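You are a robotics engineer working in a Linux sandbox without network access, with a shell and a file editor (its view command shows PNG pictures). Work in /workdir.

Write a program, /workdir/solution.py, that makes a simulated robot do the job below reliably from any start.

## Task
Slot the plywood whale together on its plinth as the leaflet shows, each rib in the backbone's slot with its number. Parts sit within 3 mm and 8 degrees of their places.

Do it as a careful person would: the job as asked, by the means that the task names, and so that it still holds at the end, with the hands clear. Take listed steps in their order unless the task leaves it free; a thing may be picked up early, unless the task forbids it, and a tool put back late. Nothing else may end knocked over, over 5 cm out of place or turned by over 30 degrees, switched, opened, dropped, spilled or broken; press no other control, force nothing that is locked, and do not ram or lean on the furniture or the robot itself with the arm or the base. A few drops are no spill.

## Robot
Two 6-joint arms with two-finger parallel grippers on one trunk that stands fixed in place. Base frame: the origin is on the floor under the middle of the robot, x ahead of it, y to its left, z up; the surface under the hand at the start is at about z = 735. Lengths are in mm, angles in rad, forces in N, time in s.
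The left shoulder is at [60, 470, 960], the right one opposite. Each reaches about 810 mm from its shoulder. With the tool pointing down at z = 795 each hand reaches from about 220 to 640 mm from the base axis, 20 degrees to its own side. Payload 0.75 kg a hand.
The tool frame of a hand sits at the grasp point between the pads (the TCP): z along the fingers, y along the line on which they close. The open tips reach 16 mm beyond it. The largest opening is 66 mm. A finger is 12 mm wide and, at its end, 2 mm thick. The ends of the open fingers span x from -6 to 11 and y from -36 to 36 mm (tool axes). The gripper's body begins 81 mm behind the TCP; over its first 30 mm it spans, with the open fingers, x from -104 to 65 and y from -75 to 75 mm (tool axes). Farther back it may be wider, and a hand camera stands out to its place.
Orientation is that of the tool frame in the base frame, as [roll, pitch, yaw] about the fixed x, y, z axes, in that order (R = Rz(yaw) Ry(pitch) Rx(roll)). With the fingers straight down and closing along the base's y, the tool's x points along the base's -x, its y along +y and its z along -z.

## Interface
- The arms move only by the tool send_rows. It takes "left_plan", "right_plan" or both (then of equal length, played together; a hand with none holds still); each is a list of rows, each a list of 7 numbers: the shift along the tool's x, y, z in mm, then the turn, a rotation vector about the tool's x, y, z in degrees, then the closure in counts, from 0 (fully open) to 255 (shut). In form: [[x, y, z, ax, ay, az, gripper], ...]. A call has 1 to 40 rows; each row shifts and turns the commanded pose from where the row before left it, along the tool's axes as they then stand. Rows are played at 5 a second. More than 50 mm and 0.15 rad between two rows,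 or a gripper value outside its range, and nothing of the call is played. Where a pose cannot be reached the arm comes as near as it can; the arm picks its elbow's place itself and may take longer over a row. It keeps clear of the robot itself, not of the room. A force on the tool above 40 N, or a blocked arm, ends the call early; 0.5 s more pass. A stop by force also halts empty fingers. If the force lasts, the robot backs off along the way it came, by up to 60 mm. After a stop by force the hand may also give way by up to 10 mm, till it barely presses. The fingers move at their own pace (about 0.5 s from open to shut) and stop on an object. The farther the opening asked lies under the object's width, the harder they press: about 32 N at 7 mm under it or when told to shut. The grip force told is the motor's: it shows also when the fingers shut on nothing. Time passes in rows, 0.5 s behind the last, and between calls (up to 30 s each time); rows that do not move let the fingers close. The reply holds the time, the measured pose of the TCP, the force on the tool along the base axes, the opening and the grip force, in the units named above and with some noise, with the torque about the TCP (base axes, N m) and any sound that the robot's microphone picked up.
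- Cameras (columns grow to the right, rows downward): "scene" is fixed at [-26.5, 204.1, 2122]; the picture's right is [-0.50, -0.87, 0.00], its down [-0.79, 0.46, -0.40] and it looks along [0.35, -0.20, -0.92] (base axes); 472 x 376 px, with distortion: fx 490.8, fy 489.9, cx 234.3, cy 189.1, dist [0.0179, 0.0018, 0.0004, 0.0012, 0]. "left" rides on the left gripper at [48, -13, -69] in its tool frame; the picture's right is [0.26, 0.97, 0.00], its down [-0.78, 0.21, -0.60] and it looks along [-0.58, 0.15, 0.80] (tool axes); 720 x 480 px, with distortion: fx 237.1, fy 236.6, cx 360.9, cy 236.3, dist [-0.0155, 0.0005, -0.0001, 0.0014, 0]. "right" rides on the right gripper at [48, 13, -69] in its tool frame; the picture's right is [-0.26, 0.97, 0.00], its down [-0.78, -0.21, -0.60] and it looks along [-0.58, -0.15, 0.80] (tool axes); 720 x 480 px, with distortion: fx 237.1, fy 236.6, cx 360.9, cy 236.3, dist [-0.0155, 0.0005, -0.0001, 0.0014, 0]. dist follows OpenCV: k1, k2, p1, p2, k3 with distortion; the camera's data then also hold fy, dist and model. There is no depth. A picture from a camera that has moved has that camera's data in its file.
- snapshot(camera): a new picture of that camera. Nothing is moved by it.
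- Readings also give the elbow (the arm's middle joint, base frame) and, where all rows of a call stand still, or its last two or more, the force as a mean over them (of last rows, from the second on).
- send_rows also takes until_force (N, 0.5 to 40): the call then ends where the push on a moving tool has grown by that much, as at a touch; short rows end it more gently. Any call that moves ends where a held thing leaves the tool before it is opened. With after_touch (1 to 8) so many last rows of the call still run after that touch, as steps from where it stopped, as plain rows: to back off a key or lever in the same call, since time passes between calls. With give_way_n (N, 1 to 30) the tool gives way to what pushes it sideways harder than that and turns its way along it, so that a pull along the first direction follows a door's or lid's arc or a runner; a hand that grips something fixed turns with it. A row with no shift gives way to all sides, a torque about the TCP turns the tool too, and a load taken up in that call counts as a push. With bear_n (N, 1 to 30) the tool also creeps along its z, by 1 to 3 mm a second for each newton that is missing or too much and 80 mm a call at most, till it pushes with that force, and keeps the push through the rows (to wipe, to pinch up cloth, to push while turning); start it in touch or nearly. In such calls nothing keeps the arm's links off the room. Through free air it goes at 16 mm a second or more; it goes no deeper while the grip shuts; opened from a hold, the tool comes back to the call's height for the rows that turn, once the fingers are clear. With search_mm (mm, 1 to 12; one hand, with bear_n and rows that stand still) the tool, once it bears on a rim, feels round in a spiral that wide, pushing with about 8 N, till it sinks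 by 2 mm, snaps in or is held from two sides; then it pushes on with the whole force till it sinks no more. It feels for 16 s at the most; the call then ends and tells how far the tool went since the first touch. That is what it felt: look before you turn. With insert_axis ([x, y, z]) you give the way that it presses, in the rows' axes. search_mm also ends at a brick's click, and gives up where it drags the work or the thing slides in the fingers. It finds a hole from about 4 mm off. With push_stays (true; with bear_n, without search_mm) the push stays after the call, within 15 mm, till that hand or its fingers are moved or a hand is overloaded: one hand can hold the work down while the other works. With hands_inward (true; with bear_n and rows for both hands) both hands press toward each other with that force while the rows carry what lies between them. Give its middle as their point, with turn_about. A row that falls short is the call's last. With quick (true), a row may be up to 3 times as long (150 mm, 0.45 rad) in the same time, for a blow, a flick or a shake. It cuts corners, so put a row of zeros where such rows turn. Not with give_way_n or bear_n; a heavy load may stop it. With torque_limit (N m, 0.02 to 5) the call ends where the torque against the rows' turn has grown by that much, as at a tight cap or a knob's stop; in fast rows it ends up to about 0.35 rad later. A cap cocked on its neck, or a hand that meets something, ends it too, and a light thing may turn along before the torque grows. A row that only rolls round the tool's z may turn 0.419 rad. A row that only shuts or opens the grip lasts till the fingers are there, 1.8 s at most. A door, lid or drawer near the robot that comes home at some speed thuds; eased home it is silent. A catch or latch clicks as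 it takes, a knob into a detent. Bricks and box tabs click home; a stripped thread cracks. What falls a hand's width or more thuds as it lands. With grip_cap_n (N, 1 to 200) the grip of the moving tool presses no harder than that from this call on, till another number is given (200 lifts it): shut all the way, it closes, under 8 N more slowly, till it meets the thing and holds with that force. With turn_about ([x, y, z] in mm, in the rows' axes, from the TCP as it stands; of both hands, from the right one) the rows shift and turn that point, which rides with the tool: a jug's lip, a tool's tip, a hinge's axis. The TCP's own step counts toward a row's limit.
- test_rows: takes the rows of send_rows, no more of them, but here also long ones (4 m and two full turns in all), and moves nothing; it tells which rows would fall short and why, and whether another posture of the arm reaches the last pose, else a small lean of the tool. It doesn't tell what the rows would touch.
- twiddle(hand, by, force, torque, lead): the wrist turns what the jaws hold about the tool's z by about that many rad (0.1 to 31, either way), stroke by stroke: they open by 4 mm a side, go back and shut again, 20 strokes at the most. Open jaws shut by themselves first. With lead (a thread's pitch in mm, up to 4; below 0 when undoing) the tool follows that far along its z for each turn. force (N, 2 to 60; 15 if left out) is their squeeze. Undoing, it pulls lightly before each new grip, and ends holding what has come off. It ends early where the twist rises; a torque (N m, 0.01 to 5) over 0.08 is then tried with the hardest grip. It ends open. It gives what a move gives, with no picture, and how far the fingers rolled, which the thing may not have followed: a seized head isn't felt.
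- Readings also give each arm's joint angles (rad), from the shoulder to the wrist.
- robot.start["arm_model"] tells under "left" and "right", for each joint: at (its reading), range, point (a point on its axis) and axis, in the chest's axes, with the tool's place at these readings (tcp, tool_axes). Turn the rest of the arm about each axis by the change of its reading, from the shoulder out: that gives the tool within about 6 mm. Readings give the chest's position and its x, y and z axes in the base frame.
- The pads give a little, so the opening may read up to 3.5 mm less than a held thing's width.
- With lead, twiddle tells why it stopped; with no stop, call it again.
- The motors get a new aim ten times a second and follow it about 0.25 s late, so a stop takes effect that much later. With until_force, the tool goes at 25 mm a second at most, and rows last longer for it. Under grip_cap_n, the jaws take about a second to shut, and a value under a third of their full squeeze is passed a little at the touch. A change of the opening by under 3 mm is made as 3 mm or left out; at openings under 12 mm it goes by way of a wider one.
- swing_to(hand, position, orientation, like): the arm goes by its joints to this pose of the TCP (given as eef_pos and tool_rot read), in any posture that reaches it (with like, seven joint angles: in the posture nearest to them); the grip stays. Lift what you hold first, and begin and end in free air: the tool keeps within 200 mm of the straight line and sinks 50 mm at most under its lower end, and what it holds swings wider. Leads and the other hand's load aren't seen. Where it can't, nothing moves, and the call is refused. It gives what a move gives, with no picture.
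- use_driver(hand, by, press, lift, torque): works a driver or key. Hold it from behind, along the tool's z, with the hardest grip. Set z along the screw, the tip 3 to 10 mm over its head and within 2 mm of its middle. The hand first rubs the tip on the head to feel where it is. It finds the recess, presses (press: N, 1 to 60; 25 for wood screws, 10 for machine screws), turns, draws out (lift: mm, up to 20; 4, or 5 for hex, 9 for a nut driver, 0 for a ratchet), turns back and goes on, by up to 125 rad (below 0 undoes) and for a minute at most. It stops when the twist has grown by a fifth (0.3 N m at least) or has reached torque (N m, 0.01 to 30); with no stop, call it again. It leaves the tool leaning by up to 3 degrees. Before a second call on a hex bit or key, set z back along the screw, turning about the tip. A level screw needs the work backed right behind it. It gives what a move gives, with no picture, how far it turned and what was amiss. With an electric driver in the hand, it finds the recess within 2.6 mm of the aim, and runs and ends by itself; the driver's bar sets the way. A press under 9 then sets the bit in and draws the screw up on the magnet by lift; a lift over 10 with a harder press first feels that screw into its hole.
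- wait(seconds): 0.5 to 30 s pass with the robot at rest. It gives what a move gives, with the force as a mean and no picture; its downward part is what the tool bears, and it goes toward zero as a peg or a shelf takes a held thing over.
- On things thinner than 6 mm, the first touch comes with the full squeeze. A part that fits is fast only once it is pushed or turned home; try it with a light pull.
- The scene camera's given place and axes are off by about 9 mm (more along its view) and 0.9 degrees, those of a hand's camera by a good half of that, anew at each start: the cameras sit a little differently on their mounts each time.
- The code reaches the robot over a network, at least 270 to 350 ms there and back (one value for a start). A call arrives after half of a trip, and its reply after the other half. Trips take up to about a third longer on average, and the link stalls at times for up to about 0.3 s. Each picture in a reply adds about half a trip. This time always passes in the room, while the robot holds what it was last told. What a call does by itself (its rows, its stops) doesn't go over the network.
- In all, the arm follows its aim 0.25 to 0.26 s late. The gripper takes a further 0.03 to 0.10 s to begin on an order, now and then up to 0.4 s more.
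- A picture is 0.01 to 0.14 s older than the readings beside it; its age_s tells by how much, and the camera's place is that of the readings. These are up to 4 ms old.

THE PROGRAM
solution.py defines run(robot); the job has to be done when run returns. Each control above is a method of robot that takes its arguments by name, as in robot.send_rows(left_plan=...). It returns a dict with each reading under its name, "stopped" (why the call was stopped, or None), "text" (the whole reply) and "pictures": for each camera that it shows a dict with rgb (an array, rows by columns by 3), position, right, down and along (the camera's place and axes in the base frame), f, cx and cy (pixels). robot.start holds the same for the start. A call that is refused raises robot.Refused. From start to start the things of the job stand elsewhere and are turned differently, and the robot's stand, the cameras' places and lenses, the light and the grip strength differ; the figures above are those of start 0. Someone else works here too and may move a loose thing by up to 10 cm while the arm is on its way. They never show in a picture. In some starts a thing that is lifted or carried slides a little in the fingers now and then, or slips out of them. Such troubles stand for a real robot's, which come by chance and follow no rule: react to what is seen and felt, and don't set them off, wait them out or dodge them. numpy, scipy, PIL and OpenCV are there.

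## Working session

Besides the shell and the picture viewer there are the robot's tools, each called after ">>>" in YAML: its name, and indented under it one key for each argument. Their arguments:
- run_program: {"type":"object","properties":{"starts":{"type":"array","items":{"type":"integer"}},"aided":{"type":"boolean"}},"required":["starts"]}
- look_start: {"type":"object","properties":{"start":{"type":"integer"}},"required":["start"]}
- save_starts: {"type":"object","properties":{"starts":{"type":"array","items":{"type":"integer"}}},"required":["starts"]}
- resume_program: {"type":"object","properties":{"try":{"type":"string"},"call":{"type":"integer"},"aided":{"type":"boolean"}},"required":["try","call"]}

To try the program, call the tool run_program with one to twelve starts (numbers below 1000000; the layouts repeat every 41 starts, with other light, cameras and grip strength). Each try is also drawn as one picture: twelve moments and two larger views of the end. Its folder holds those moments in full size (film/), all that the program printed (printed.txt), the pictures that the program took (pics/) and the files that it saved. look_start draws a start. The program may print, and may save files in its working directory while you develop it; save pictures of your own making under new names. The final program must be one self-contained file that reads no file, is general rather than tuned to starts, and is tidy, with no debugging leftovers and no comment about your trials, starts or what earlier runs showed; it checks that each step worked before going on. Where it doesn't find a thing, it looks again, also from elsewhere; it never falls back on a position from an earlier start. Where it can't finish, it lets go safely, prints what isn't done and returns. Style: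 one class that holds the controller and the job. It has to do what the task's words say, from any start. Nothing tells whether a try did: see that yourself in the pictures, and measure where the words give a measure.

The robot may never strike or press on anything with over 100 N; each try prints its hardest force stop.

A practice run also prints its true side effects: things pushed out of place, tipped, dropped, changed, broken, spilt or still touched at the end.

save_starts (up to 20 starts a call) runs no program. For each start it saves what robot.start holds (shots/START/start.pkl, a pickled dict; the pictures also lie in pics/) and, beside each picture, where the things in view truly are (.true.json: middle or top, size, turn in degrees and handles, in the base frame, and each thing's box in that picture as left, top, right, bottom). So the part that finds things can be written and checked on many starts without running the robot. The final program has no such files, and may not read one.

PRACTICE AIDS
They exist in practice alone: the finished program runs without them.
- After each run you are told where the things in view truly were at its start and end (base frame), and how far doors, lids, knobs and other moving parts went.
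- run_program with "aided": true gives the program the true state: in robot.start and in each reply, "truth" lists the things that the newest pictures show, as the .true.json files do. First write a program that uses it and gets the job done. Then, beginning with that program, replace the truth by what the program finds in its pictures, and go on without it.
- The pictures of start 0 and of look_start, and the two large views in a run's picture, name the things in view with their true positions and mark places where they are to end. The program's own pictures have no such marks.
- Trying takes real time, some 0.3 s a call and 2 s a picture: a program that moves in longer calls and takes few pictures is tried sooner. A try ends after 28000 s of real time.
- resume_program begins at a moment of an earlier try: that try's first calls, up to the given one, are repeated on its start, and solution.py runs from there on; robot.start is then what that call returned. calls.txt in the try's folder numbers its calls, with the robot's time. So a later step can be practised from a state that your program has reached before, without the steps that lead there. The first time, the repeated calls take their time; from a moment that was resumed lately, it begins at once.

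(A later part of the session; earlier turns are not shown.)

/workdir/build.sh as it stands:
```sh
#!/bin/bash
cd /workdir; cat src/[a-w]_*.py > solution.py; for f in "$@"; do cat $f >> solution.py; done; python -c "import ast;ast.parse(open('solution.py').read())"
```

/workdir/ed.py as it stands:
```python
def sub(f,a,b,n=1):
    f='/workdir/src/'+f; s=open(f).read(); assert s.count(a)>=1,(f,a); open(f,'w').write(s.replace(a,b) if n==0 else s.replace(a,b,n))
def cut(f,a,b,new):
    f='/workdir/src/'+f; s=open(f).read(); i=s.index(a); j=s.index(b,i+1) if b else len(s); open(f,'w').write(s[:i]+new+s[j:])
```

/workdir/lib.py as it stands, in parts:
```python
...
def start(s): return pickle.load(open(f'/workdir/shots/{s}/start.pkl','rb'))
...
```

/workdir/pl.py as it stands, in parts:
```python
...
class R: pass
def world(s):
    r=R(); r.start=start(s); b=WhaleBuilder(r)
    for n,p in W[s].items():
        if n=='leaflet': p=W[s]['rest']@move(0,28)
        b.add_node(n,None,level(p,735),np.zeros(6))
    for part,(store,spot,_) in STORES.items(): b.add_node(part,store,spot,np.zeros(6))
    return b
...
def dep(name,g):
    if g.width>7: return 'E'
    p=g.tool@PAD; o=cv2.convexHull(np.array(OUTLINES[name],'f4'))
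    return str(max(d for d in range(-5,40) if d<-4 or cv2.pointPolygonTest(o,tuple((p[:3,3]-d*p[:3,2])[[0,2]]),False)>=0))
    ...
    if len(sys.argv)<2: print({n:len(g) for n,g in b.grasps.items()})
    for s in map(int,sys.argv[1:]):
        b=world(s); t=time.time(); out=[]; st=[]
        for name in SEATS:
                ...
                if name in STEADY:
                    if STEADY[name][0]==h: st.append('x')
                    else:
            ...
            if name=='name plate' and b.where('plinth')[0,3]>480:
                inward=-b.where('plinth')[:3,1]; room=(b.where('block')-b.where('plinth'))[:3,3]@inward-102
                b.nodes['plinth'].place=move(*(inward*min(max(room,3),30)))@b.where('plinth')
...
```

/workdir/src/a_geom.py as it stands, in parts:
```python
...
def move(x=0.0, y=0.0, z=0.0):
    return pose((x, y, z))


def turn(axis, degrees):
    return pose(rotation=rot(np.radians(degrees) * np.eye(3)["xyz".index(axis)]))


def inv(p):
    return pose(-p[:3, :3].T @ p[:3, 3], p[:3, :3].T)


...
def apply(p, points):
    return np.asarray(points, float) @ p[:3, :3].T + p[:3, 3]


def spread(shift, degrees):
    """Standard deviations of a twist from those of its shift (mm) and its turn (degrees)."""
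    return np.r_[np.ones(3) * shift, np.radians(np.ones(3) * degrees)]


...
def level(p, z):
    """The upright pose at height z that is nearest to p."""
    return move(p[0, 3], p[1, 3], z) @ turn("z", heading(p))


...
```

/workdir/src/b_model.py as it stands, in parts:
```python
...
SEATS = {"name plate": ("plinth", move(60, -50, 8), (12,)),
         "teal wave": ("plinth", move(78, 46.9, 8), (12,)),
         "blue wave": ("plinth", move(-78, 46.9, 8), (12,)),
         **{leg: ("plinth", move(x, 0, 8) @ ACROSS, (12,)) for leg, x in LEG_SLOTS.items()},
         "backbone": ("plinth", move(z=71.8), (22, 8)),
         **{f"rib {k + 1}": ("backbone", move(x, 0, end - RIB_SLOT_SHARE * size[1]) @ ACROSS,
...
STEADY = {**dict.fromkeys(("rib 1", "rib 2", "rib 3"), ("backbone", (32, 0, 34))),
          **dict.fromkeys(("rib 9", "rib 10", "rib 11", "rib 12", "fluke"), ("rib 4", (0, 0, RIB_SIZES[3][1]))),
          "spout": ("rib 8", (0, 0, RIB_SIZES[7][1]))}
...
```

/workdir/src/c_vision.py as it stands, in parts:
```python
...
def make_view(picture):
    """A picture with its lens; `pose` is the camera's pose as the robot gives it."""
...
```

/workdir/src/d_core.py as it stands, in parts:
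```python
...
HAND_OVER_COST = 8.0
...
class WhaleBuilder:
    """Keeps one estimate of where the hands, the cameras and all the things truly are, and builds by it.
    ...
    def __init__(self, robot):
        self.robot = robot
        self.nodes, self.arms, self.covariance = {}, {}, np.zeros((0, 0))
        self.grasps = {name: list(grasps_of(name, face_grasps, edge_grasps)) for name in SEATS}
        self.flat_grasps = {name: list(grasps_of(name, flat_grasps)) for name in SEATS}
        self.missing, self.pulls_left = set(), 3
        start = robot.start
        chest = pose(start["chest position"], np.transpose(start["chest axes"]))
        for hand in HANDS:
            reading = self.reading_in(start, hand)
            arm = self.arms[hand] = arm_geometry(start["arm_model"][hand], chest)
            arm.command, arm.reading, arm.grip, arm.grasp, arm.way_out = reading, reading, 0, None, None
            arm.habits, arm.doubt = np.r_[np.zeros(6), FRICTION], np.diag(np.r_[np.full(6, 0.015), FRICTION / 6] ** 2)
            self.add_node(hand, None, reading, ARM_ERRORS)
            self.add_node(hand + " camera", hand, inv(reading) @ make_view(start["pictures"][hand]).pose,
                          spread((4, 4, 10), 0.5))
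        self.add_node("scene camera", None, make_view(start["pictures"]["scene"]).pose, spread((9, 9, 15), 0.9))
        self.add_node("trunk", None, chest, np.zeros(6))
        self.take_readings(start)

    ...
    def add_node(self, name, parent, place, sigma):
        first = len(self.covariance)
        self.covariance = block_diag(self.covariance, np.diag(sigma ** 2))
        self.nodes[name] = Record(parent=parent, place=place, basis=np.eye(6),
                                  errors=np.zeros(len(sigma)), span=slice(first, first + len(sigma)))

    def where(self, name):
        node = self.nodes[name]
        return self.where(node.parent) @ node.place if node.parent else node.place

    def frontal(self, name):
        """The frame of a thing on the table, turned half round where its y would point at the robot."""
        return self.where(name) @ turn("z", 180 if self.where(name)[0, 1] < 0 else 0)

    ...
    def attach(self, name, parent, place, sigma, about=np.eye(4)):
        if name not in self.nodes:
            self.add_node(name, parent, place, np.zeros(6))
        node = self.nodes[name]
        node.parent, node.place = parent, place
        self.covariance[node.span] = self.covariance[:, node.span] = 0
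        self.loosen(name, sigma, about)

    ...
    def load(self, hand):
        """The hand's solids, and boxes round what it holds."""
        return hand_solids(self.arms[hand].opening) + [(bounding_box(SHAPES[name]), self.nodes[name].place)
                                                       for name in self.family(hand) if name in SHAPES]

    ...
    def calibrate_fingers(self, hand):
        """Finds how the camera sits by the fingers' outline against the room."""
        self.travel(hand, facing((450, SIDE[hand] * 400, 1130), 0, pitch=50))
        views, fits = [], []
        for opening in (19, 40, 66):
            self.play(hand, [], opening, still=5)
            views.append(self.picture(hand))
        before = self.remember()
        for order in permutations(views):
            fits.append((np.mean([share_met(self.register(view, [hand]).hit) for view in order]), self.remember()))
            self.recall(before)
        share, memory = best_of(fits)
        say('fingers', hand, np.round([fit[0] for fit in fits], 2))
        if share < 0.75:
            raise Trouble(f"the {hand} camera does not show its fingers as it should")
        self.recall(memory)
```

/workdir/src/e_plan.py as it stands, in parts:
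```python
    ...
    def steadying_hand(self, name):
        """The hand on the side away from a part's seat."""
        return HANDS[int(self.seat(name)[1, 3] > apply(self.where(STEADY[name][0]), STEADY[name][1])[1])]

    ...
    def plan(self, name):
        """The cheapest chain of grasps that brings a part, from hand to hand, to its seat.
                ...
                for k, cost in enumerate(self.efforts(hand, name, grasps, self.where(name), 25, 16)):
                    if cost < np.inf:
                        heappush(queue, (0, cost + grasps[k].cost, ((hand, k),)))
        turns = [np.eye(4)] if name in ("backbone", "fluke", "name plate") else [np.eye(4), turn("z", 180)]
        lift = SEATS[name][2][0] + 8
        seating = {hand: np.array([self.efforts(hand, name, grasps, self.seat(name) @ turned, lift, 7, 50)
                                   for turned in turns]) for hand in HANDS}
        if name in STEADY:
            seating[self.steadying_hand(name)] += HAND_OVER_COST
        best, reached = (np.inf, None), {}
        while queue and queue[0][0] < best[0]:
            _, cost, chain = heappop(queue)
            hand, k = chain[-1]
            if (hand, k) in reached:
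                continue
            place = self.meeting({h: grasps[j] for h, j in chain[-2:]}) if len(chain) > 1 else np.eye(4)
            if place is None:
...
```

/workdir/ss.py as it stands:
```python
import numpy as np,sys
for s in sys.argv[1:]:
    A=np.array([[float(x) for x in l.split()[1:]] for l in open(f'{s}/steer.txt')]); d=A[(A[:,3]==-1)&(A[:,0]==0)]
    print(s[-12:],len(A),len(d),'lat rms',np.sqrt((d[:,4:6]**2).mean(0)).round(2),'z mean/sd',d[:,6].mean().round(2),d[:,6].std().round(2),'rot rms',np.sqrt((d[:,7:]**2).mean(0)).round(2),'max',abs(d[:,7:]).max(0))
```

```bash
cd /workdir && python - <<'E'
from ed import *
sub('d_core.py','''            self.add_node(hand + " camera", hand, inv(reading) @ make_view(start["pictures"][hand]).pose,
                          spread((4, 4, 10), 0.5))
''','''            arm.mount = inv(reading) @ make_view(start["pictures"][hand]).pose
            self.add_node(hand + " camera", hand, arm.mount, spread((4, 4, 10), 0.5))
''')
sub('d_core.py','''        for order in permutations(views):
''','''        for along, order in product((-20, -10, 0, 10, 20), (views[::-1], views)):
            self.attach(hand + " camera", hand, self.arms[hand].mount @ move(z=along), spread(4, 0.5))
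''')
E
grep -n permutations src/*.py; sed -n 1,40p src/a_geom.py; cat dev.py; cat fake.py; cat src/x_log.py
```

```text
src/a_geom.py:10:from itertools import permutations, product
"""Slots the plywood whale together on its plinth, in the leaflet's order.

The kit and the hands are known as meshes. Their edges are laid on the hand cameras' pictures, which
corrects one estimate of where everything is, and the soft arms are steered by that estimate.
"""

from collections import Counter
from functools import lru_cache
from heapq import heappop, heappush
from itertools import permutations, product
from types import SimpleNamespace as Record

import cv2
import numpy as np
from scipy.linalg import block_diag
from scipy.optimize import least_squares
from scipy.spatial.transform import Rotation


def best_of(entries):
    """The entry whose first item is the greatest."""
    return max(entries, key=lambda entry: entry[0])


# ---------------------------------------------------------------- poses (4 x 4 matrices, mm)

def rot(vector):
    """Rotation matrix of a rotation vector (rad)."""
    return cv2.Rodrigues(np.array(vector, float))[0]


def rotvec(matrix):
    return Rotation.from_matrix(matrix[:3, :3]).as_rotvec()


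def pose(shift=(0, 0, 0), rotation=None):
    out = np.eye(4)
    out[:3, 3] = shift
    if rotation is not None:
        out[:3, :3] = rotation
import sys
from lib import *
exec(''.join(open(f).read() for f in sorted(glob.glob('/workdir/src/[a-w]_*.py'))))
np.set_printoptions(precision=2,suppress=True,linewidth=170)
_o=open('/workdir/old/dev1.py').read(); exec(_o[_o.index('def V('):_o.index('def calib_mount')].replace("getattr(s,'support',np.ones(len(P)))","getattr(s,'support',getattr(s,'hit',np.ones(len(P))))")); exec(_o[_o.index('def shape_ba'):])
def rundir(run): return glob.glob(f'/workdir/runs/{run:03d}_*' if isinstance(run,int) else f'/workdir/runs/{run}')[0]
def LV(run,n):
    v=Record(**pickle.load(open(f'{rundir(run)}/view_{n:03d}.pkl','rb'))); v.rgb=cv2.imdecode(v.rgb,1).astype('f4'); v.cam=v.where[v.eye]; return v
def show(v,gamma=.8,flip=True):
    im=(255*(v.rgb/255)**gamma).astype('u1'); im=np.ascontiguousarray(im[::-1,::-1] if flip and 'scene' not in v.eye else im); cv2.putText(im,str(v.n),(6,22),0,.7,(0,255,0),2); return im
def say(*a): print(*a)
def deg(p): t = untwist(p); return np.r_[t[:3], np.degrees(t[3:])]
def fitpart(v,name,place,shape=None,sig=spread(6,3),extra=(),reaches=(30,12,6,3,3)):
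    """6-dof fit of one mesh; place: model->camera"""
    shape=shape or SHAPES[name]; c=move(*shape.points.mean(0)); gain=adjoint(c)*sig; state=np.zeros(6)
    for r in reaches:
        s=refine(v,[(shape,place)]+list(extra),[0],{0:gain},state,r); place=place@twist(gain@(s.state-state)); state=s.state
    return place,s
"""Offline smoke test: soft joints without contacts; looks change nothing."""
import pickle,sys,os,numpy as np
from scipy.spatial.transform import Rotation as R
S=int(sys.argv[1]); D=f'/tmp/fk{S}'; os.makedirs(D,exist_ok=True); os.chdir(D); os.system(f'rm -f {D}/*')
st=pickle.load(open(f'/workdir/shots/{S}/start.pkl','rb')); W=pickle.load(open('/workdir/worlds.pkl','rb'))[S]
g={}; exec(compile(open('/workdir/solution.py').read(),'/workdir/solution.py','exec'),g); B=[]; rng=np.random.default_rng(0)
FR=g['FRICTION']*rng.uniform(.8,1.2,6)
class Robot:
    Refused=ZeroDivisionError; start=st
    def __init__(s): s.r=dict(st); s.r.update(stopped=None,text=''); s.n=0; s.cmd={h:g['WhaleBuilder'].reading_in(st,h) for h in('left','right')}; s.q={}
    def send_rows(s,left_plan=None,right_plan=None,**k):
        s.n+=1
        for h,pl in(('left',left_plan),('right',right_plan)):
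            if not pl: continue
            arm=B[0].arms[h]; q=s.q.get(h,g['joints_for'](arm,s.cmd[h])); noise=g['twist'](rng.normal(size=6)*g['JITTER']*np.any(np.array(pl)[:,:6]))
            for row in pl:
                assert np.linalg.norm(row[:3])<=50 and np.linalg.norm(row[3:6])<=8.59 and len(pl)<=40
                s.cmd[h]=s.cmd[h]@g['twist'](np.r_[row[:3],np.radians(row[3:6])]); c=g['joints_for'](arm,s.cmd[h]@noise)
                aim=c+np.array([-.003,.012+.01*np.sin(c[1]),.005*np.cos(c[1]+c[2]),-.012+.01*np.sin(c[3]),.01*np.cos(c[4]),.003])
                q=np.clip(q,aim-FR,aim+FR)
                gr=arm.grasp; s.r[h+'_opening']=max(float(np.interp(-row[6],[-255,-225,-180,-120,-60,0],[0,8,18.9,34.9,49.9,65.9])),gr.width-1 if gr else 0)
            q=s.q[h]=q+g['CREEP']*(aim-q); T=g['tool_at'](arm,q); s.r[h+'_eef_pos']=T[:3,3]; s.r[h+'_tool_rot']=R.from_matrix(T[:3,:3]).as_euler('xyz')
        return dict(s.r)
    def snapshot(s,camera): return dict(pictures={camera:st['pictures'][camera]})
WB=g['WhaleBuilder']
def survey(self):
    B.append(self)
    for n,p in W.items(): self.add_node(n,None,g['level'](W['rest']@g['move'](0,28) if n=='leaflet' else p,735),np.zeros(6))
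    for part,(store,spot,_) in g['STORES'].items(): self.add_node(part,store,spot,np.zeros(6))
WB.survey=survey; looks=[0]; WB.survey_again=lambda s:None
def look(self,*a): looks[0]+=1; return g["Record"](hit=np.ones(0,bool),names=np.array([],str))
g['Dev'].look=look
r=Robot(); g['run'](r); print('calls',r.n,'looks',looks); os.system(f'python /workdir/ss.py {D}; grep "!!" {D}/log.txt')


import pickle, os, re, traceback
np.set_printoptions(precision=2, suppress=True, linewidth=250)
def say(*a): print(*a, file=open('log.txt', 'a'))
def deg(p): t = untwist(p); return np.r_[t[:3], np.degrees(t[3:])]
class Dev(WhaleBuilder):
    n = 0
    def picture(self, camera, tag=''):
        v = super().picture(camera); v.n = self.n; self.n += 1; v.tag = tag; self.last_view = v
        self.dump(v); return v
    def dump(self, v):
        d = dict(vars(v)); d['rgb'] = cv2.imencode('.png', v.rgb.astype('u1'))[1]
        d['where'] = {n: self.where(n) for n in self.nodes}; pass
        pickle.dump(d, open(f'view_{v.n:03d}.pkl', 'wb'))
    def register(self, view, wanted):
        view.before = getattr(view, 'before', None) or (self.remember(), {h: Record(**vars(a)) for h, a in self.arms.items()}, list(wanted))
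        before = {n: inv(self.where(view.eye)) @ self.where(n) for n in wanted}
        s = super().register(view, wanted)
        say('  reg', view.n, view.eye, ' '.join(f'{n.replace(" ", "")}:{s.hit[s.names == n].sum()}/{(s.names == n).sum()}' for n in wanted if (s.names == n).any()),
            'moved', deg(inv(before[wanted[0]]) @ inv(self.where(view.eye)) @ self.where(wanted[0])))
        return s
    def look(self, *a, **k):
        try: return super().look(*a, **k)
        finally: self.dump(self.last_view)
    def steer(self, hand, focus, goal, way, free=True):
        super().steer(hand, focus, goal, way, free)
        e = self.where(hand) @ focus
        print(hand, int(free), *way.round(1), *(e - goal)[:3, 3].round(2), *np.degrees(rotvec(e @ inv(goal))).round(2), file=open('steer.txt', 'a'))
    def take_readings(self, reply):
        self.reply = reply; super().take_readings(reply)
    def play(self, hand, commands, *a, **k):
        try: super().play(hand, commands, *a, **k)
        finally:
            r = self.reply; arm = self.arms[hand]
            say(hand[0], 't', r['t'], 'at', np.round(self.where(hand)[:3, 3], 1), 'lag', np.round(1000 * (joints_for(arm, arm.reading) - joints_for(arm, arm.command))).astype(int),
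                'sag', np.round(1000 * arm.habits[:6]).astype(int), 'F', r[hand + '_wrist_force'], 'op', arm.opening, r['stopped'] or '', [l[:200] for l in r['text'].split('\n') if not re.match('(t:|left_|right_|left joints allow|right joints allow|chest|stops so|hardest|stopped|truth)', l)] or '')
def _trace(name):
    def f(self, *a, **k):
        say(' >', name, *[x for x in a if isinstance(x, (str, int, float)) and not isinstance(x, bool)])
        try: return getattr(WhaleBuilder, name)(self, *a, **k)
        except Trouble as e:
            if not getattr(e, 'said', 0): say('!! TROUBLE in', name, type(e).__name__, e); e.said = 1
            raise
    setattr(Dev, name, f)
for _n in 'advance back_off travel grip let_go pick hand_over steady set_in install draw_in_plinth clear_hands survey_again locate find_part put_down inspect'.split(): _trace(_n)
def run(robot):
    b = Dev(robot)
    try: b.build()
    except Exception as e:
        say(traceback.format_exc()); print('EXC', repr(e))
        for c in ('scene', 'left', 'right'): b.picture(c)
    b.finish()
```

```bash
cd /workdir && sed -n 180,310p src/a_geom.py; ls runs | tail -30
```

```text
    axes = joint_axes(arm, joints)
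    sag = np.r_[reading[2, :3], np.cross((0, 0, -100), reading[2, :3])] @ axes / 400
    stand = adjoint(inv(reading) @ move(*arm.shoulder))
    bent = inv(tool_at(arm, joints)) @ tool_at(arm, joints + errors[12:18] + sag * errors[18:])
    tool = reading @ twist(stand @ errors[6:12]) @ bent @ twist(errors[:6])
    return tool, np.hstack([np.eye(6), stand, axes, axes * sag])


ARM_ERRORS = np.r_[spread(1.5, 1), spread(1.5, 0.2), 0.01, 0.012, 0.012, 0.05, 0.05, 0.05, np.full(6, 0.01)]

# The soft joints: how far (rad) each trails its aim by friction, what share of that it makes up
# during a call, and how far the aim itself is off at each move.
FRICTION = np.array([0.0035, 0.015, 0.008, 0.0024, 0.0024, 0.0026])
CREEP = np.array([0.14, 0.05, 0.1, 0.1, 0.1, 0.1])
JITTER = spread(0.55, 0.11)


def even_draws(count, size):
    """Normal draws whose mean is exactly zero and whose covariance is exactly one."""
    half = np.linalg.qr(np.random.default_rng(0).normal(size=(count // 2, size)))[0]
    return np.vstack([half, -half]) * np.sqrt(count / 2)


DRAWS = even_draws(80, 18)


def joint_cases(arm, joints):
    """Likely cases of an arm's sag and friction, and of the jitter of a move that ends at these angles."""
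    habits = arm.habits + DRAWS[:, :12] @ np.linalg.cholesky(arm.doubt).T
    axes = joint_axes(arm, joints) / JITTER[:, None]
    jitter = DRAWS[:, 12:] @ axes @ np.linalg.inv(axes.T @ axes + np.eye(6) / 0.04 ** 2)
    return Record(habits=habits, offset=habits[:, :6] + jitter, friction=abs(habits[:, 6:]))


def come_to_rest(cases, joints, commands):
    """Where the joints end in each case, when they start at these angles and are given these commands."""
    for command in commands:
        aim = command + cases.offset
        joints = np.clip(joints, aim - cases.friction, aim + cases.friction)
    return joints + CREEP * (aim - joints)


def learn_habits(arm, path, joints):
    """Corrects an arm's sag and friction by the angles that it has reached in free air.

    The path holds the angles that it started at, and then its commands.
    """
    far = np.linalg.norm(path[-1] - path[0])
    kept = np.r_[np.ones(6), np.full(6, np.exp(-0.3 * far - 0.01))]
    arm.habits = arm.habits * kept + (1 - kept) * np.tile(FRICTION, 2)
    drift = np.r_[np.full(6, 0.0002 ** 2 + (0.015 * far) ** 2), (1 - kept[6:] ** 2) * (FRICTION / 7) ** 2]
    arm.doubt = arm.doubt * np.outer(kept, kept) + np.diag(drift)
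    cases = joint_cases(arm, path[-1])
    ends = come_to_rest(cases, path[0], path[1:])
    both = np.cov(np.c_[cases.habits, ends].T, bias=True)
    gain = both[:12, 12:] @ np.linalg.inv(1.2 * both[12:, 12:] + np.eye(6) * 0.0012 ** 2)
    arm.habits = arm.habits + gain @ (joints - ends.mean(0))
    arm.doubt = arm.doubt - gain @ both[12:, :12]


# ---------------------------------------------------------------- meshes

def mesh(points, faces, materials):
    points = np.array(points, float)
    normals = np.array([np.cross(points[f], np.roll(points[f], -1, 0)).sum(0) for f in faces])
    sides = {}
    for k, face in enumerate(faces):
        for a, b in zip(face, np.roll(face, -1)):
            sides.setdefault((min(a, b), max(a, b)), []).append(k)
    return Record(points=points, faces=[np.array(f) for f in faces], materials=np.array(materials),
                  normals=normals / np.linalg.norm(normals, axis=1)[:, None],
                  first=np.array([f[0] for f in faces]), edges=np.array(list(sides)),
                  edge_faces=np.array([(s[0], s[-1]) for s in sides.values()]))


def edge_points(shape, spacing):
    return np.vstack([np.linspace(a, b, int(np.linalg.norm(b - a) / spacing) + 1, endpoint=False)
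                      for a, b in shape.points[shape.edges]])


def gap(shape, points):
    """Least distance of points from a convex mesh (or a little less); negative if one is inside."""
    offsets = np.einsum("ij,ij->i", shape.normals, shape.points[shape.first])
    return (shape.normals @ points.T - offsets[:, None]).max(0).min(initial=np.inf)


def anticlockwise(outline):
    outline = np.array(outline, float)
    return outline if cv2.contourArea(outline.astype("f4"), True) > 0 else outline[::-1]


def loft(low, high, cap, rim, marks=()):
    """Solid between two outlines in space; marks are (outline, material) patches upon it."""
    n = len(low)
    points = [*low, *high]
    faces = [list(range(n - 1, -1, -1)), list(range(n, 2 * n))]
    faces += [[k, (k + 1) % n, n + (k + 1) % n, n + k] for k in range(n)]
    materials = [cap, cap] + [rim] * n
    for outline, material in marks:
        faces.append(list(range(len(points), len(points) + len(outline))))
        points += list(outline)
        materials.append(material)
    return mesh(points, faces, materials)


def slab(outline, low, high, cap, rim, marks=(), frame=np.eye(4)):
    """An outline in x and y drawn out along z, with flat marks on both faces."""
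    def at(shape, z):
        return apply(frame, np.c_[anticlockwise(shape), np.full(len(shape), z)])
    patches = [(at(shape, high + 0.05), material) for shape, material in marks]
    patches += [(at(shape, low - 0.05)[::-1], material) for shape, material in marks]
    return loft(at(outline, low), at(outline, high), cap, rim, patches)


def joined(*shapes):
    starts = np.cumsum([0] + [len(shape.points) for shape in shapes])
    return mesh(np.vstack([shape.points for shape in shapes]),
                [face + start for shape, start in zip(shapes, starts) for face in shape.faces],
                np.concatenate([shape.materials for shape in shapes]))


def box(x0, x1, y0, y1, corner=0.0):
    if not corner:
        return [(x0, y0), (x1, y0), (x1, y1), (x0, y1)]
    return [(x0 + corner, y0), (x1 - corner, y0), (x1, y0 + corner), (x1, y1 - corner),
            (x1 - corner, y1), (x0 + corner, y1), (x0, y1 - corner), (x0, y0 + corner)]


def mirrored(half):
    """A whole outline from its right half."""
    return list(half) + [(-x, y) for x, y in reversed(half) if x]
037_start96
038_start205
038_start206
038_start208
038_start209
038_start210
038_start211
038_start212
038_start213
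038_start216
038_start217
038_start219
038_start222
039_start20
039_start21
039_start22
039_start23
039_start24
039_start25
039_start26
039_start27
039_start28
039_start29
039_start30
040_start27
041_start20
041_start23
041_start24
041_start27
041_start29
```

```bash
cd /workdir && sed -i 's/from itertools import permutations, product/from itertools import product/' src/a_geom.py && python - <<'E'
s=open('pl.py').read()
s=s.replace("STEADY[name][0]==h","b.steadying_hand(name)==h").replace("inward=-b.where('plinth')[:3,1]","inward=-b.frontal('plinth')[:3,1]").replace("p=W[s]['rest']@move(0,28)","p=W[s]['rest']@move(0,28)")
s=s.replace("def world(s):\n    r=R(); r.start=start(s); b=WhaleBuilder(r)","def world(s,flip=False):\n    r=R(); r.start=start(s); b=WhaleBuilder(r)")
s=s.replace("        b.add_node(n,None,level(p,735),np.zeros(6))","        if n=='plinth' and flip: p=p@turn('z',180)\n        b.add_node(n,None,level(p,735),np.zeros(6))")
s=s.replace("for s in map(int,sys.argv[1:]):\n        b=world(s);","for s in sys.argv[1:]:\n        b=world(int(s.strip('f')),'f' in s);")
open('pl.py','w').write(s)
E
export OMP_NUM_THREADS=1; python - <<'E'
import pickle,numpy as np
W=pickle.load(open('/workdir/worlds.pkl','rb'))
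for s in sorted(W):
    print(s,' | '.join('%s %.0f %.0f %.0f'%(n[:6],p[0,3],p[1,3],np.degrees(np.arctan2(p[1,0],p[0,0]))) for n,p in W[s].items()))
E
timeout 500 python pl.py 24 0f
```

```text
0 plinth 418 -26 -85 | rest 546 -66 -87 | block 279 -79 -95 | leafle 706 -90 -71 | left r 529 372 -100 | right  482 -391 -86
1 plinth 493 50 -95 | rest 663 31 -90 | block 261 22 -95 | leafle 689 -12 -87 | left r 470 418 -82 | right  483 -325 -82
2 plinth 452 -46 -92 | rest 567 -60 -92 | block 289 -145 -115 | leafle 630 28 -76 | left r 428 368 -105 | right  452 -414 -77
3 plinth 485 -2 -99 | rest 629 -29 -90 | block 328 -78 -78 | leafle 768 -35 -93 | left r 527 321 -90 | right  577 -401 -117
4 plinth 532 50 -87 | rest 679 56 -87 | block 411 -22 -82 | leafle 716 61 -100 | left r 567 438 -86 | right  536 -283 -92
5 plinth 494 61 -84 | rest 623 -14 -91 | block 344 -11 -70 | leafle 677 29 -96 | left r 532 401 -80 | right  575 -346 -84
6 plinth 441 7 -94 | rest 585 90 -90 | block 305 116 -80 | leafle 769 107 -125 | left r 467 351 -103 | right  434 -364 -90
7 plinth 520 147 -88 | rest 656 56 -84 | block 394 73 -83 | leafle 721 87 -82 | left r 607 482 -86 | right  579 -272 -97
8 plinth 378 19 -84 | rest 509 66 -89 | block 223 -62 -86 | leafle 659 -91 -115 | left r 408 432 -89 | right  419 -327 -84
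9 plinth 495 65 -85 | rest 635 79 -85 | block 368 -53 -92 | leafle 688 56 -94 | left r 538 470 -73 | right  476 -307 -96
10 plinth 475 -34 -83 | rest 652 26 -88 | block 348 -127 -64 | leafle 776 -43 -82 | left r 511 413 -78 | right  539 -340 -93
11 plinth 482 63 -92 | rest 603 61 -90 | block 327 35 -96 | leafle 672 72 -104 | left r 516 427 -93 | right  549 -352 -86
12 plinth 517 62 -94 | rest 683 95 -90 | block 395 7 -86 | leafle 719 85 -99 | left r 625 482 -91 | right  578 -299 -84
13 plinth 433 -107 -94 | rest 590 -78 -93 | block 306 -125 -101 | leafle 648 -79 -96 | left r 539 271 -90 | right  436 -404 -89
14 plinth 411 38 -93 | rest 598 54 -85 | block 278 -39 -95 | leafle 622 -14 -90 | left r 484 421 -88 | right  440 -351 -116
15 plinth 432 69 -100 | rest 571 79 -95 | block 292 -74 -88 | leafle 620 148 -96 | left r 426 485 -75 | right  540 -276 -98
16 plinth 465 66 -91 | rest 607 37 -88 | block 324 -22 -72 | leafle 622 58 -90 | left r 574 426 -77 | right  463 -333 -91
17 plinth 532 113 -94 | rest 680 71 -93 | block 370 1 -88 | leafle 737 76 -84 | left r 546 449 -86 | right  595 -285 -79
18 plinth 440 20 -84 | rest 578 -8 -89 | block 302 -166 -106 | leafle 640 -20 -102 | left r 466 348 -89 | right  482 -385 -106
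19 plinth 442 -16 -88 | rest 571 -58 -96 | block 280 -153 -84 | leafle 619 -47 -83 | left r 547 322 -77 | right  509 -422 -103
20 plinth 493 141 -88 | rest 603 106 -91 | block 382 132 -91 | left r 546 502 -77 | right  467 -266 -75 | leafle 603 106 -91
23 plinth 458 174 -89 | rest 613 110 -80 | block 330 64 -90 | left r 530 485 -97 | right  533 -255 -83 | leafle 613 110 -80
24 plinth 422 180 94 | rest 541 167 -94 | block 298 41 -96 | left r 535 527 -85 | right  436 -245 -98 | leafle 541 167 -94
27 plinth 475 -47 -86 | rest 621 -96 -90 | block 336 -129 -100 | left r 522 309 -98 | right  484 -444 -76 | leafle 621 -96 -90
24 [422. 180.] 93 steady x x x 15 15 15 16 15 x :: namepl:9>9 tealwa:11>7 bluewa:9 frontl:E hindle:14>19 backbo:39 1:9 2:9 3:14 4:14 5:9 6:9 7:19>9 8:19>6 9:14>6 10:9>6 11:9>2 12:2>2 fluke:E spout:14
0f [418. -26.] 88 steady 23 23 22 x x x 30 30 24 :: namepl:9 tealwa:9 bluewa:7 frontl[7,10]:E hindle:19 backbo:26>39 1:14>9 2:19>9 3:19>9 4:19>9 5:E 6:9 7:9 8:6 9:6 10:2 11:E 12:2>2 fluke:E spout:19>9
```

>>> look_start:
  start: 24

```text
t: 0.0
left_eef_pos: [320.7, 148.2, 1008.2]
left_tool_rot: [3.129, -0.01, 3.138]
left_wrist_force: [-0.8, 1.1, 0.8]
left_ft_torque: [0.03, 0.0, -0.02]
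left_opening: 66.0
left_gripper_force: 0.1
left_joint angles: [0.89, 0.204, 0.0, 1.478, 0.0, 1.475, 0.885]
left_elbow: [134.9, 376.9, 1241.8]
right_eef_pos: [319.0, -150.4, 1034.0]
right_tool_rot: [-3.131, -0.011, -3.136]
right_wrist_force: [-0.1, -0.4, 0.0]
right_ft_torque: [0.0, 0.03, -0.03]
right_opening: 66.0
right_gripper_force: 0.0
right_joint angles: [0.888, 0.188, 0.0, 1.415, 0.003, 1.553, 0.883]
right_elbow: [131.9, -381.0, 1244.0]
chest position: [0.0, 0.0, 960.0]
chest axes: [[1.0, 0.0, 0.0], [0.0, 1.0, 0.0], [0.0, 0.0, 1.0]]
pictures: runs/043_start24/pics/000_scene.png, runs/043_start24/pics/000_right.png, runs/043_start24/pics/000_left.png
```

View /workdir/runs/043_start24/pics/000_scene.png

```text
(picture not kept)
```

```bash
cd /workdir && ls shots/24 shots/24/pics; cat shots/24/pics/000_scene.true.json | head -c 3500; ls runs/042* runs/043*
```

```text
shots/24:
pics
start.pkl

shots/24/pics:
000_left.json
000_left.png
000_left.true.json
000_right.json
000_right.png
000_right.true.json
000_scene.json
000_scene.png
000_scene.true.json
{"time_s": 0.0, "things": [{"name": "slotted plinth", "centre": [427.0, 179.0, 745.0], "size": [330.0, 126.0, 20.0], "yaw": 94.0, "tilt": 0, "foot_top_z": [735.0, 755.0], "box": [154, 172, 250, 271]}, {"name": "plywood leg", "centre": [675.0, 538.0, 782.0], "size": [56.0, 6.0, 86.0], "yaw": -85.0, "tilt": 0, "foot_top_z": [739.0, 825.0], "box": [45, 224, 69, 240]}, {"name": "plywood leg", "centre": [573.0, -262.0, 782.0], "size": [56.0, 6.0, 86.0], "yaw": -98.0, "tilt": 0, "foot_top_z": [739.0, 825.0], "box": [277, 90, 291, 109]}, {"name": "blue wave", "centre": [406.0, 512.0, 757.0], "size": [140.0, 6.0, 36.0], "yaw": -85.0, "tilt": 0, "foot_top_z": [739.0, 775.0], "box": [99, 279, 139, 318]}, {"name": "teal wave",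 "centre": [359.0, -234.0, 757.0], "size": [140.0, 6.0, 36.0], "yaw": -98.0, "tilt": 0, "foot_top_z": [739.0, 775.0], "box": [303, 154, 322, 167]}, {"name": "black name plate", "centre": [305.0, -227.0, 756.0], "size": [96.0, 6.0, 34.0], "yaw": -98.0, "tilt": 0, "foot_top_z": [739.0, 773.0], "box": [319, 159, 346, 177]}, {"name": "beige rib", "centre": [465.0, 472.0, 772.0], "size": [52.0, 6.0, 67.0], "yaw": -85.0, "tilt": 0, "foot_top_z": [739.0, 806.0], "box": [109, 265, 127, 280]}, {"name": "blue rib", "centre": [518.0, 477.0, 776.0], "size": [58.0, 6.0, 74.0], "yaw": -85.0, "tilt": 0, "foot_top_z": [739.0, 813.0], "box": [95, 251, 115, 267]}, {"name": "white flipper rib", "centre": [568.0, 528.0, 779.0], "size": [138.0, 6.0, 80.0], "yaw": -85.0, "tilt": 0, "foot_top_z": [739.0, 819.0], "box": [65, 241, 103, 276]}, {"name": "beige rib", "centre": [626.0, 487.0, 780.0], "size": [64.0, 6.0, 83.0], "yaw": -85.0, "tilt": 0, "foot_top_z": [739.0, 822.0], "box": [69, 223, 93, 241]}, {"name": "blue rib", "centre": [617.0, 579.0, 779.0], "size": [62.0, 6.0, 81.0], "yaw": -85.0, "tilt": 0, "foot_top_z": [739.0, 820.0], "box": [43, 246, 68, 264]}, {"name": "white rib", "centre": [509.0, 569.0, 778.0], "size": [59.0, 6.0, 77.0], "yaw": -85.0, "tilt": 0, "foot_top_z": [739.0, 816.0], "box": [68, 274, 91, 291]}, {"name": "beige rib", "centre": [513.0, -301.0, 775.0], "size": [55.0, 6.0, 73.0], "yaw": -98.0, "tilt": 0, "foot_top_z": [739.0, 812.0], "box": [298, 102, 311, 114]}, {"name": "blue rib", "centre": [525.0, -210.0, 772.0], "size": [50.0, 6.0, 67.0], "yaw": -98.0, "tilt": 0, "foot_top_z": [739.0, 806.0], "box": [275, 113, 290, 128]}, {"name": "white rib", "centre": [472.0, -203.0, 769.0], "size": [45.0, 6.0, 60.0], "yaw": -98.0, "tilt": 0, "foot_top_z": [739.0, 799.0], "box":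 [285, 128, 298, 140]}, {"name": "beige rib", "centre": [406.0, -287.0, 766.0], "size": [40.0, 6.0, 54.0], "yaw": -98.0, "tilt": 0, "foot_top_z": [739.0, 793.0]}]}runs/043_start24:
picsls: cannot access 'runs/042*': No such file or directory
```

```bash
cd /workdir && export OMP_NUM_THREADS=1 && cat > t.py <<'E'
from dev import *
W=pickle.load(open('worlds.pkl','rb'))
ims=[]
for s in (24,4,8,12,17,20,0,1,19):
    st=start(s); p=st['pictures']['scene']; v=make_view(p)
    xs=np.arange(1150,50,-3.); ys=np.arange(800,-800,-3.)
    X,Y=np.meshgrid(xs,ys,indexing='ij'); P=np.c_[X.ravel(),Y.ravel(),np.full(X.size,735.)]
    c=apply(inv(v.pose),P); uv=c[:,:2]/c[:,2:]*p['f']+(p['cx'],p['cy'])
    im=cv2.remap(np.array(p['rgb']).astype('u1'),uv[:,0].reshape(X.shape).astype('f4'),uv[:,1].reshape(X.shape).astype('f4'),1)
    im=(255*(im/255)**.7).astype('u1')
    for x in (600,700,800,900,1000): r=int((1150-x)/3); cv2.line(im,(0,r),(25,r),(0,255,0)); cv2.line(im,(260,r),(270,r),(0,255,0)); cv2.putText(im,str(x),(28,r+4),0,.4,(0,255,0))
    cv2.putText(im,str(s),(480,20),0,.7,(0,255,0),2); ims.append(im)
cv2.imwrite('v/w.png',np.vstack([np.hstack(ims[k:k+3]) for k in (0,3,6)])[:,:,::-1])
E
python t.py
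```

```text
(no output)
```

View /workdir/v/w.png

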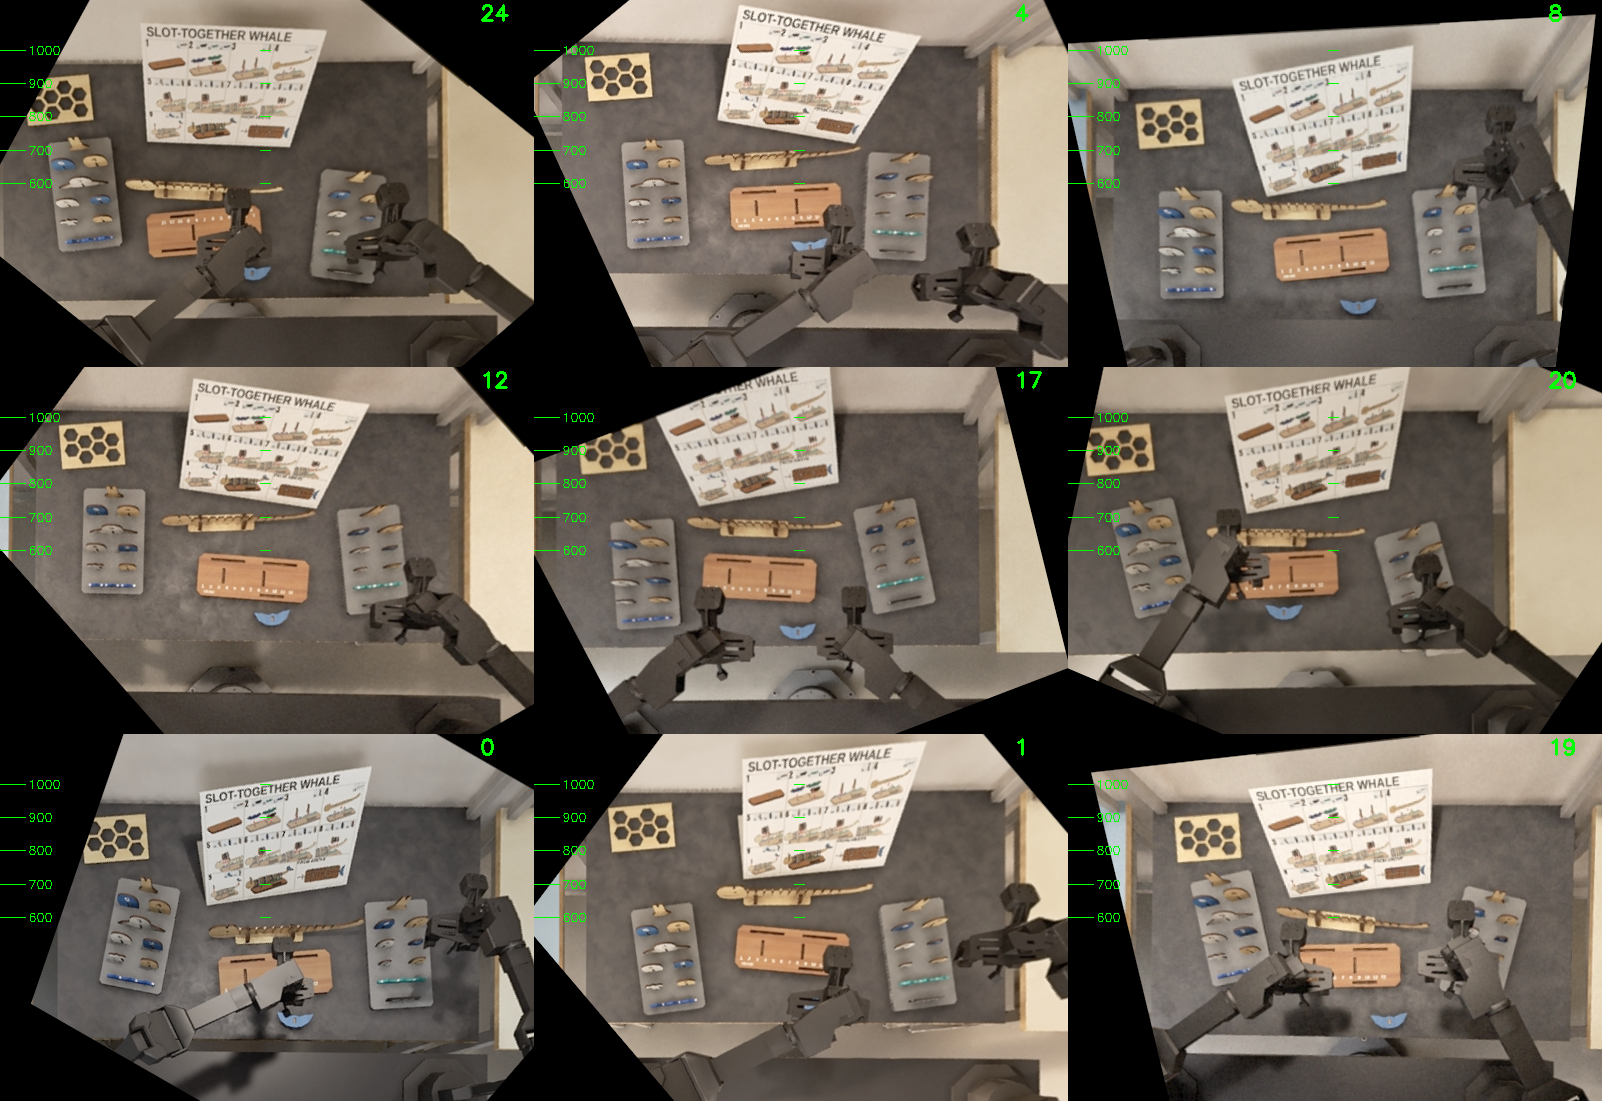

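```bash
cd /workdir && export OMP_NUM_THREADS=1 && python - <<'E'
from ed import *
sub('e_plan.py',"seating[self.steadying_hand(name)] += HAND_OVER_COST","seating[self.steadying_hand(name)] += 2 * HAND_OVER_COST")
E
(timeout 560 python pl.py 24 4f 12f 8f > /tmp/p1.txt &  timeout 560 python pl.py 1f 13f 7f 19f > /tmp/p2.txt; wait); cat /tmp/p1.txt /tmp/p2.txt
```

```text
24 [422. 180.] 77 steady 30 30 29 15 15 15 16 15 30 :: namepl:9>9 tealwa:11>7 bluewa:9 frontl:E hindle:14>19 backbo:39 1:14>9 2:19>9 3:19>9 4:14 5:9 6:9 7:19>9 8:19>6 9:14>6 10:9>6 11:9>2 12:2>2 fluke:E spout:19>9
4f [509.  49.] 59 steady 22 22 22 16 18 20 20 20 24 :: namepl:9>9 tealwa[53,4]:7 bluewa:7 frontl[12,5]:E hindle:E>6 backbo[7,36]:E>39 1:14>9 2:19>9 3:19>9 4[2,12]:9 5[2,16]:9 6:9 7:9 8:19>6 9:14>6 10:9>6 11:9>2 12:2>2 fluke:E spout:19>9
12f [501.  63.] 121 steady 24 24 24 19 19 21 21 21 25 :: namepl:9>9 tealwa[37,5]:7 bluewa:7 frontl:E hindle:E>6 backbo:E>39 1:19>9 2:19>9 3[4,34]:19>10 4:E 5:E 6:9 7:E>19>19>9 8:E>19>19>6 9:19>2 10:9>6 11:9>2 12:2>2 fluke:E spout:19>9
8f [378.  19.] 125 steady 29 29 27 26 30 30 30 30 30 :: namepl:9 tealwa:7 bluewa:7 frontl:E hindle:19 backbo:39 1:19>9 2:19>9 3:19>9 4:9 5:9 6:9 7:9 8:6 9:14>6 10:19>2 11:9>2 12:2>5>5>E fluke:E spout:19>9
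1f [463.  53.] 72 steady 26 26 26 23 24 24 24 24 27 :: namepl:9>9 tealwa:7 bluewa:9 frontl:19 hindle:14>19 backbo[7,54]:E>39 1:19>9 2:19>9 3:19>9 4:14 5:9 6:9 7:9 8:19>6 9:14>6 10:9>6 11:9>2 12:2>2 fluke:E spout:19>9
13f [ 433. -107.] 102 steady 16 16 14 30 30 30 30 30 16 :: namepl:9 tealwa:9 bluewa:4 frontl:E>14>14>19 hindle:19 backbo[2,5]:E 1:14>9 2:19>9 3:19>9 4:19>9 5:19>9 6:19>9 7:9 8:6 9:19>2 10:19>2 11:9>2 12:2>2 fluke:E spout:19>9
7f [494. 146.] 93 steady 29 29 29 13 13 13 13 13 30 :: namepl:9>9 tealwa:12>8 bluewa:9 frontl:E hindle:E>6 backbo:E>39 1:14>9 2:19>9 3:19>9 4:E 5:E 6:9 7[8,37]:19>9 8:E>19>19>6 9:14>6 10:9>6 11:9>2 12:2>2 fluke:E spout:19>9
19f [442. -16.] 76 steady 23 23 23 24 27 29 29 29 23 :: namepl:9 tealwa:7 bluewa:7 frontl[28,6]:E hindle:19 backbo:E>E 1:14>9 2:19>9 3:19>9 4:E 5:9 6:9 7:9 8:6 9:14>6 10:19>2 11:9>2 12:2>2 fluke:E spout:19>9
```

```bash
cd /workdir && export OMP_NUM_THREADS=1 && cat > t2.py <<'E'
from pl import *
import pl
for s in map(int,sys.argv[1:]):
    b=world(s); out=[]
    for name in SEATS:
        turned=np.eye(4)
        if name in STEADY:
            chain,turned=b.plan(name)
            out.append(name.replace('rib ','')+':'+'>'.join(h[0]+dep(name,g) for h,g,_ in chain)+('X' if b.steadying_hand(name)==chain[-1][0] else ''))
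        b.nodes[name].parent=SEATS[name][0]; b.nodes[name].place=SEATS[name][1]@turned
        if name=='name plate' and b.where('plinth')[0,3]>480:
            inward=-b.frontal('plinth')[:3,1]; room=(b.where('block')-b.where('plinth'))[:3,3]@inward-102
            b.nodes['plinth'].place=move(*(inward*min(max(room,3),30)))@b.where('plinth')
    print(s,*out,flush=True)
E
./build.sh src/x_log.py; (timeout 570 python t2.py 0 1 2 3 4 5 6 7 8 9 10 11 12 13 14 15 16 17 18 19 20 23 27 > /tmp/p1.txt &  timeout 560 python fake.py 24 > /tmp/p2.txt 2>&1; wait); cat /tmp/p1.txt; tail -20 /tmp/p2.txt
```

```text
0 1:l9 2:l9 3:l14 9:rE 10:rE 11:rE 12:rE fluke:rE spout:l19
1 1:lE 2:l9 3:l14 9:r6 10:rE 11:rE 12:rE fluke:rE spout:l19
2 1:l9 2:l9 3:l14 9:rE 10:rE 11:rE 12:rE fluke:rE spout:l19
3 1:l9 2:l9 3:l14 9:rE 10:rE 11:rE 12:rE fluke:rE spout:l19
4 1:lE 2:l9 3:l14 9:r6 10:r2 11:r2 12:rE fluke:rE spout:l19
5 1:lE 2:l9 3:l14 9:r6 10:r2 11:r2 12:rE fluke:rE spout:l19
6 1:lE 2:l9 3:l14 9:rE 10:rE 11:rE 12:rE fluke:rE spout:l19
7 1:lE 2:l9 3:l14 9:r14>l6X 10:r19>l2X 11:r2 12:rE fluke:rE spout:l19
8 1:l9 2:l9 3:l14 9:rE 10:rE 11:rE 12:rE fluke:rE spout:l19
9 1:lE 2:l9 3:l14 9:r6 10:r2 11:rE 12:rE fluke:rE spout:l19
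10 1:l9 2:l9 3:l14 9:rE 10:rE 11:rE 12:rE fluke:rE spout:l19
11 1:lE 2:l9 3:l14 9:r6 10:rE 11:rE 12:rE fluke:rE spout:l19
12 1:lE 2:l9 3:l14 9:r2 10:r2 11:r2 12:rE fluke:rE spout:l19
13 1:l9 2:l9 3:l14 9:rE 10:rE 11:rE 12:rE fluke:rE spout:l19
14 1:lE 2:l9 3:l14 9:rE 10:rE 11:rE 12:rE fluke:rE spout:l19
15 1:lE 2:l9 3:l14 9:rE 10:rE 11:rE 12:rE fluke:rE spout:l19
16 1:lE 2:l9 3:l14 9:r6 10:r2 11:rE 12:rE fluke:rE spout:l19
/tmp/fk24 1258 405 lat rms [0.5  0.51] z mean/sd 0.05 0.91 rot rms [0.24 0.26 0.16] max [0.87 0.86 0.57]
The whale is built.
calls 1581 looks [383]
```

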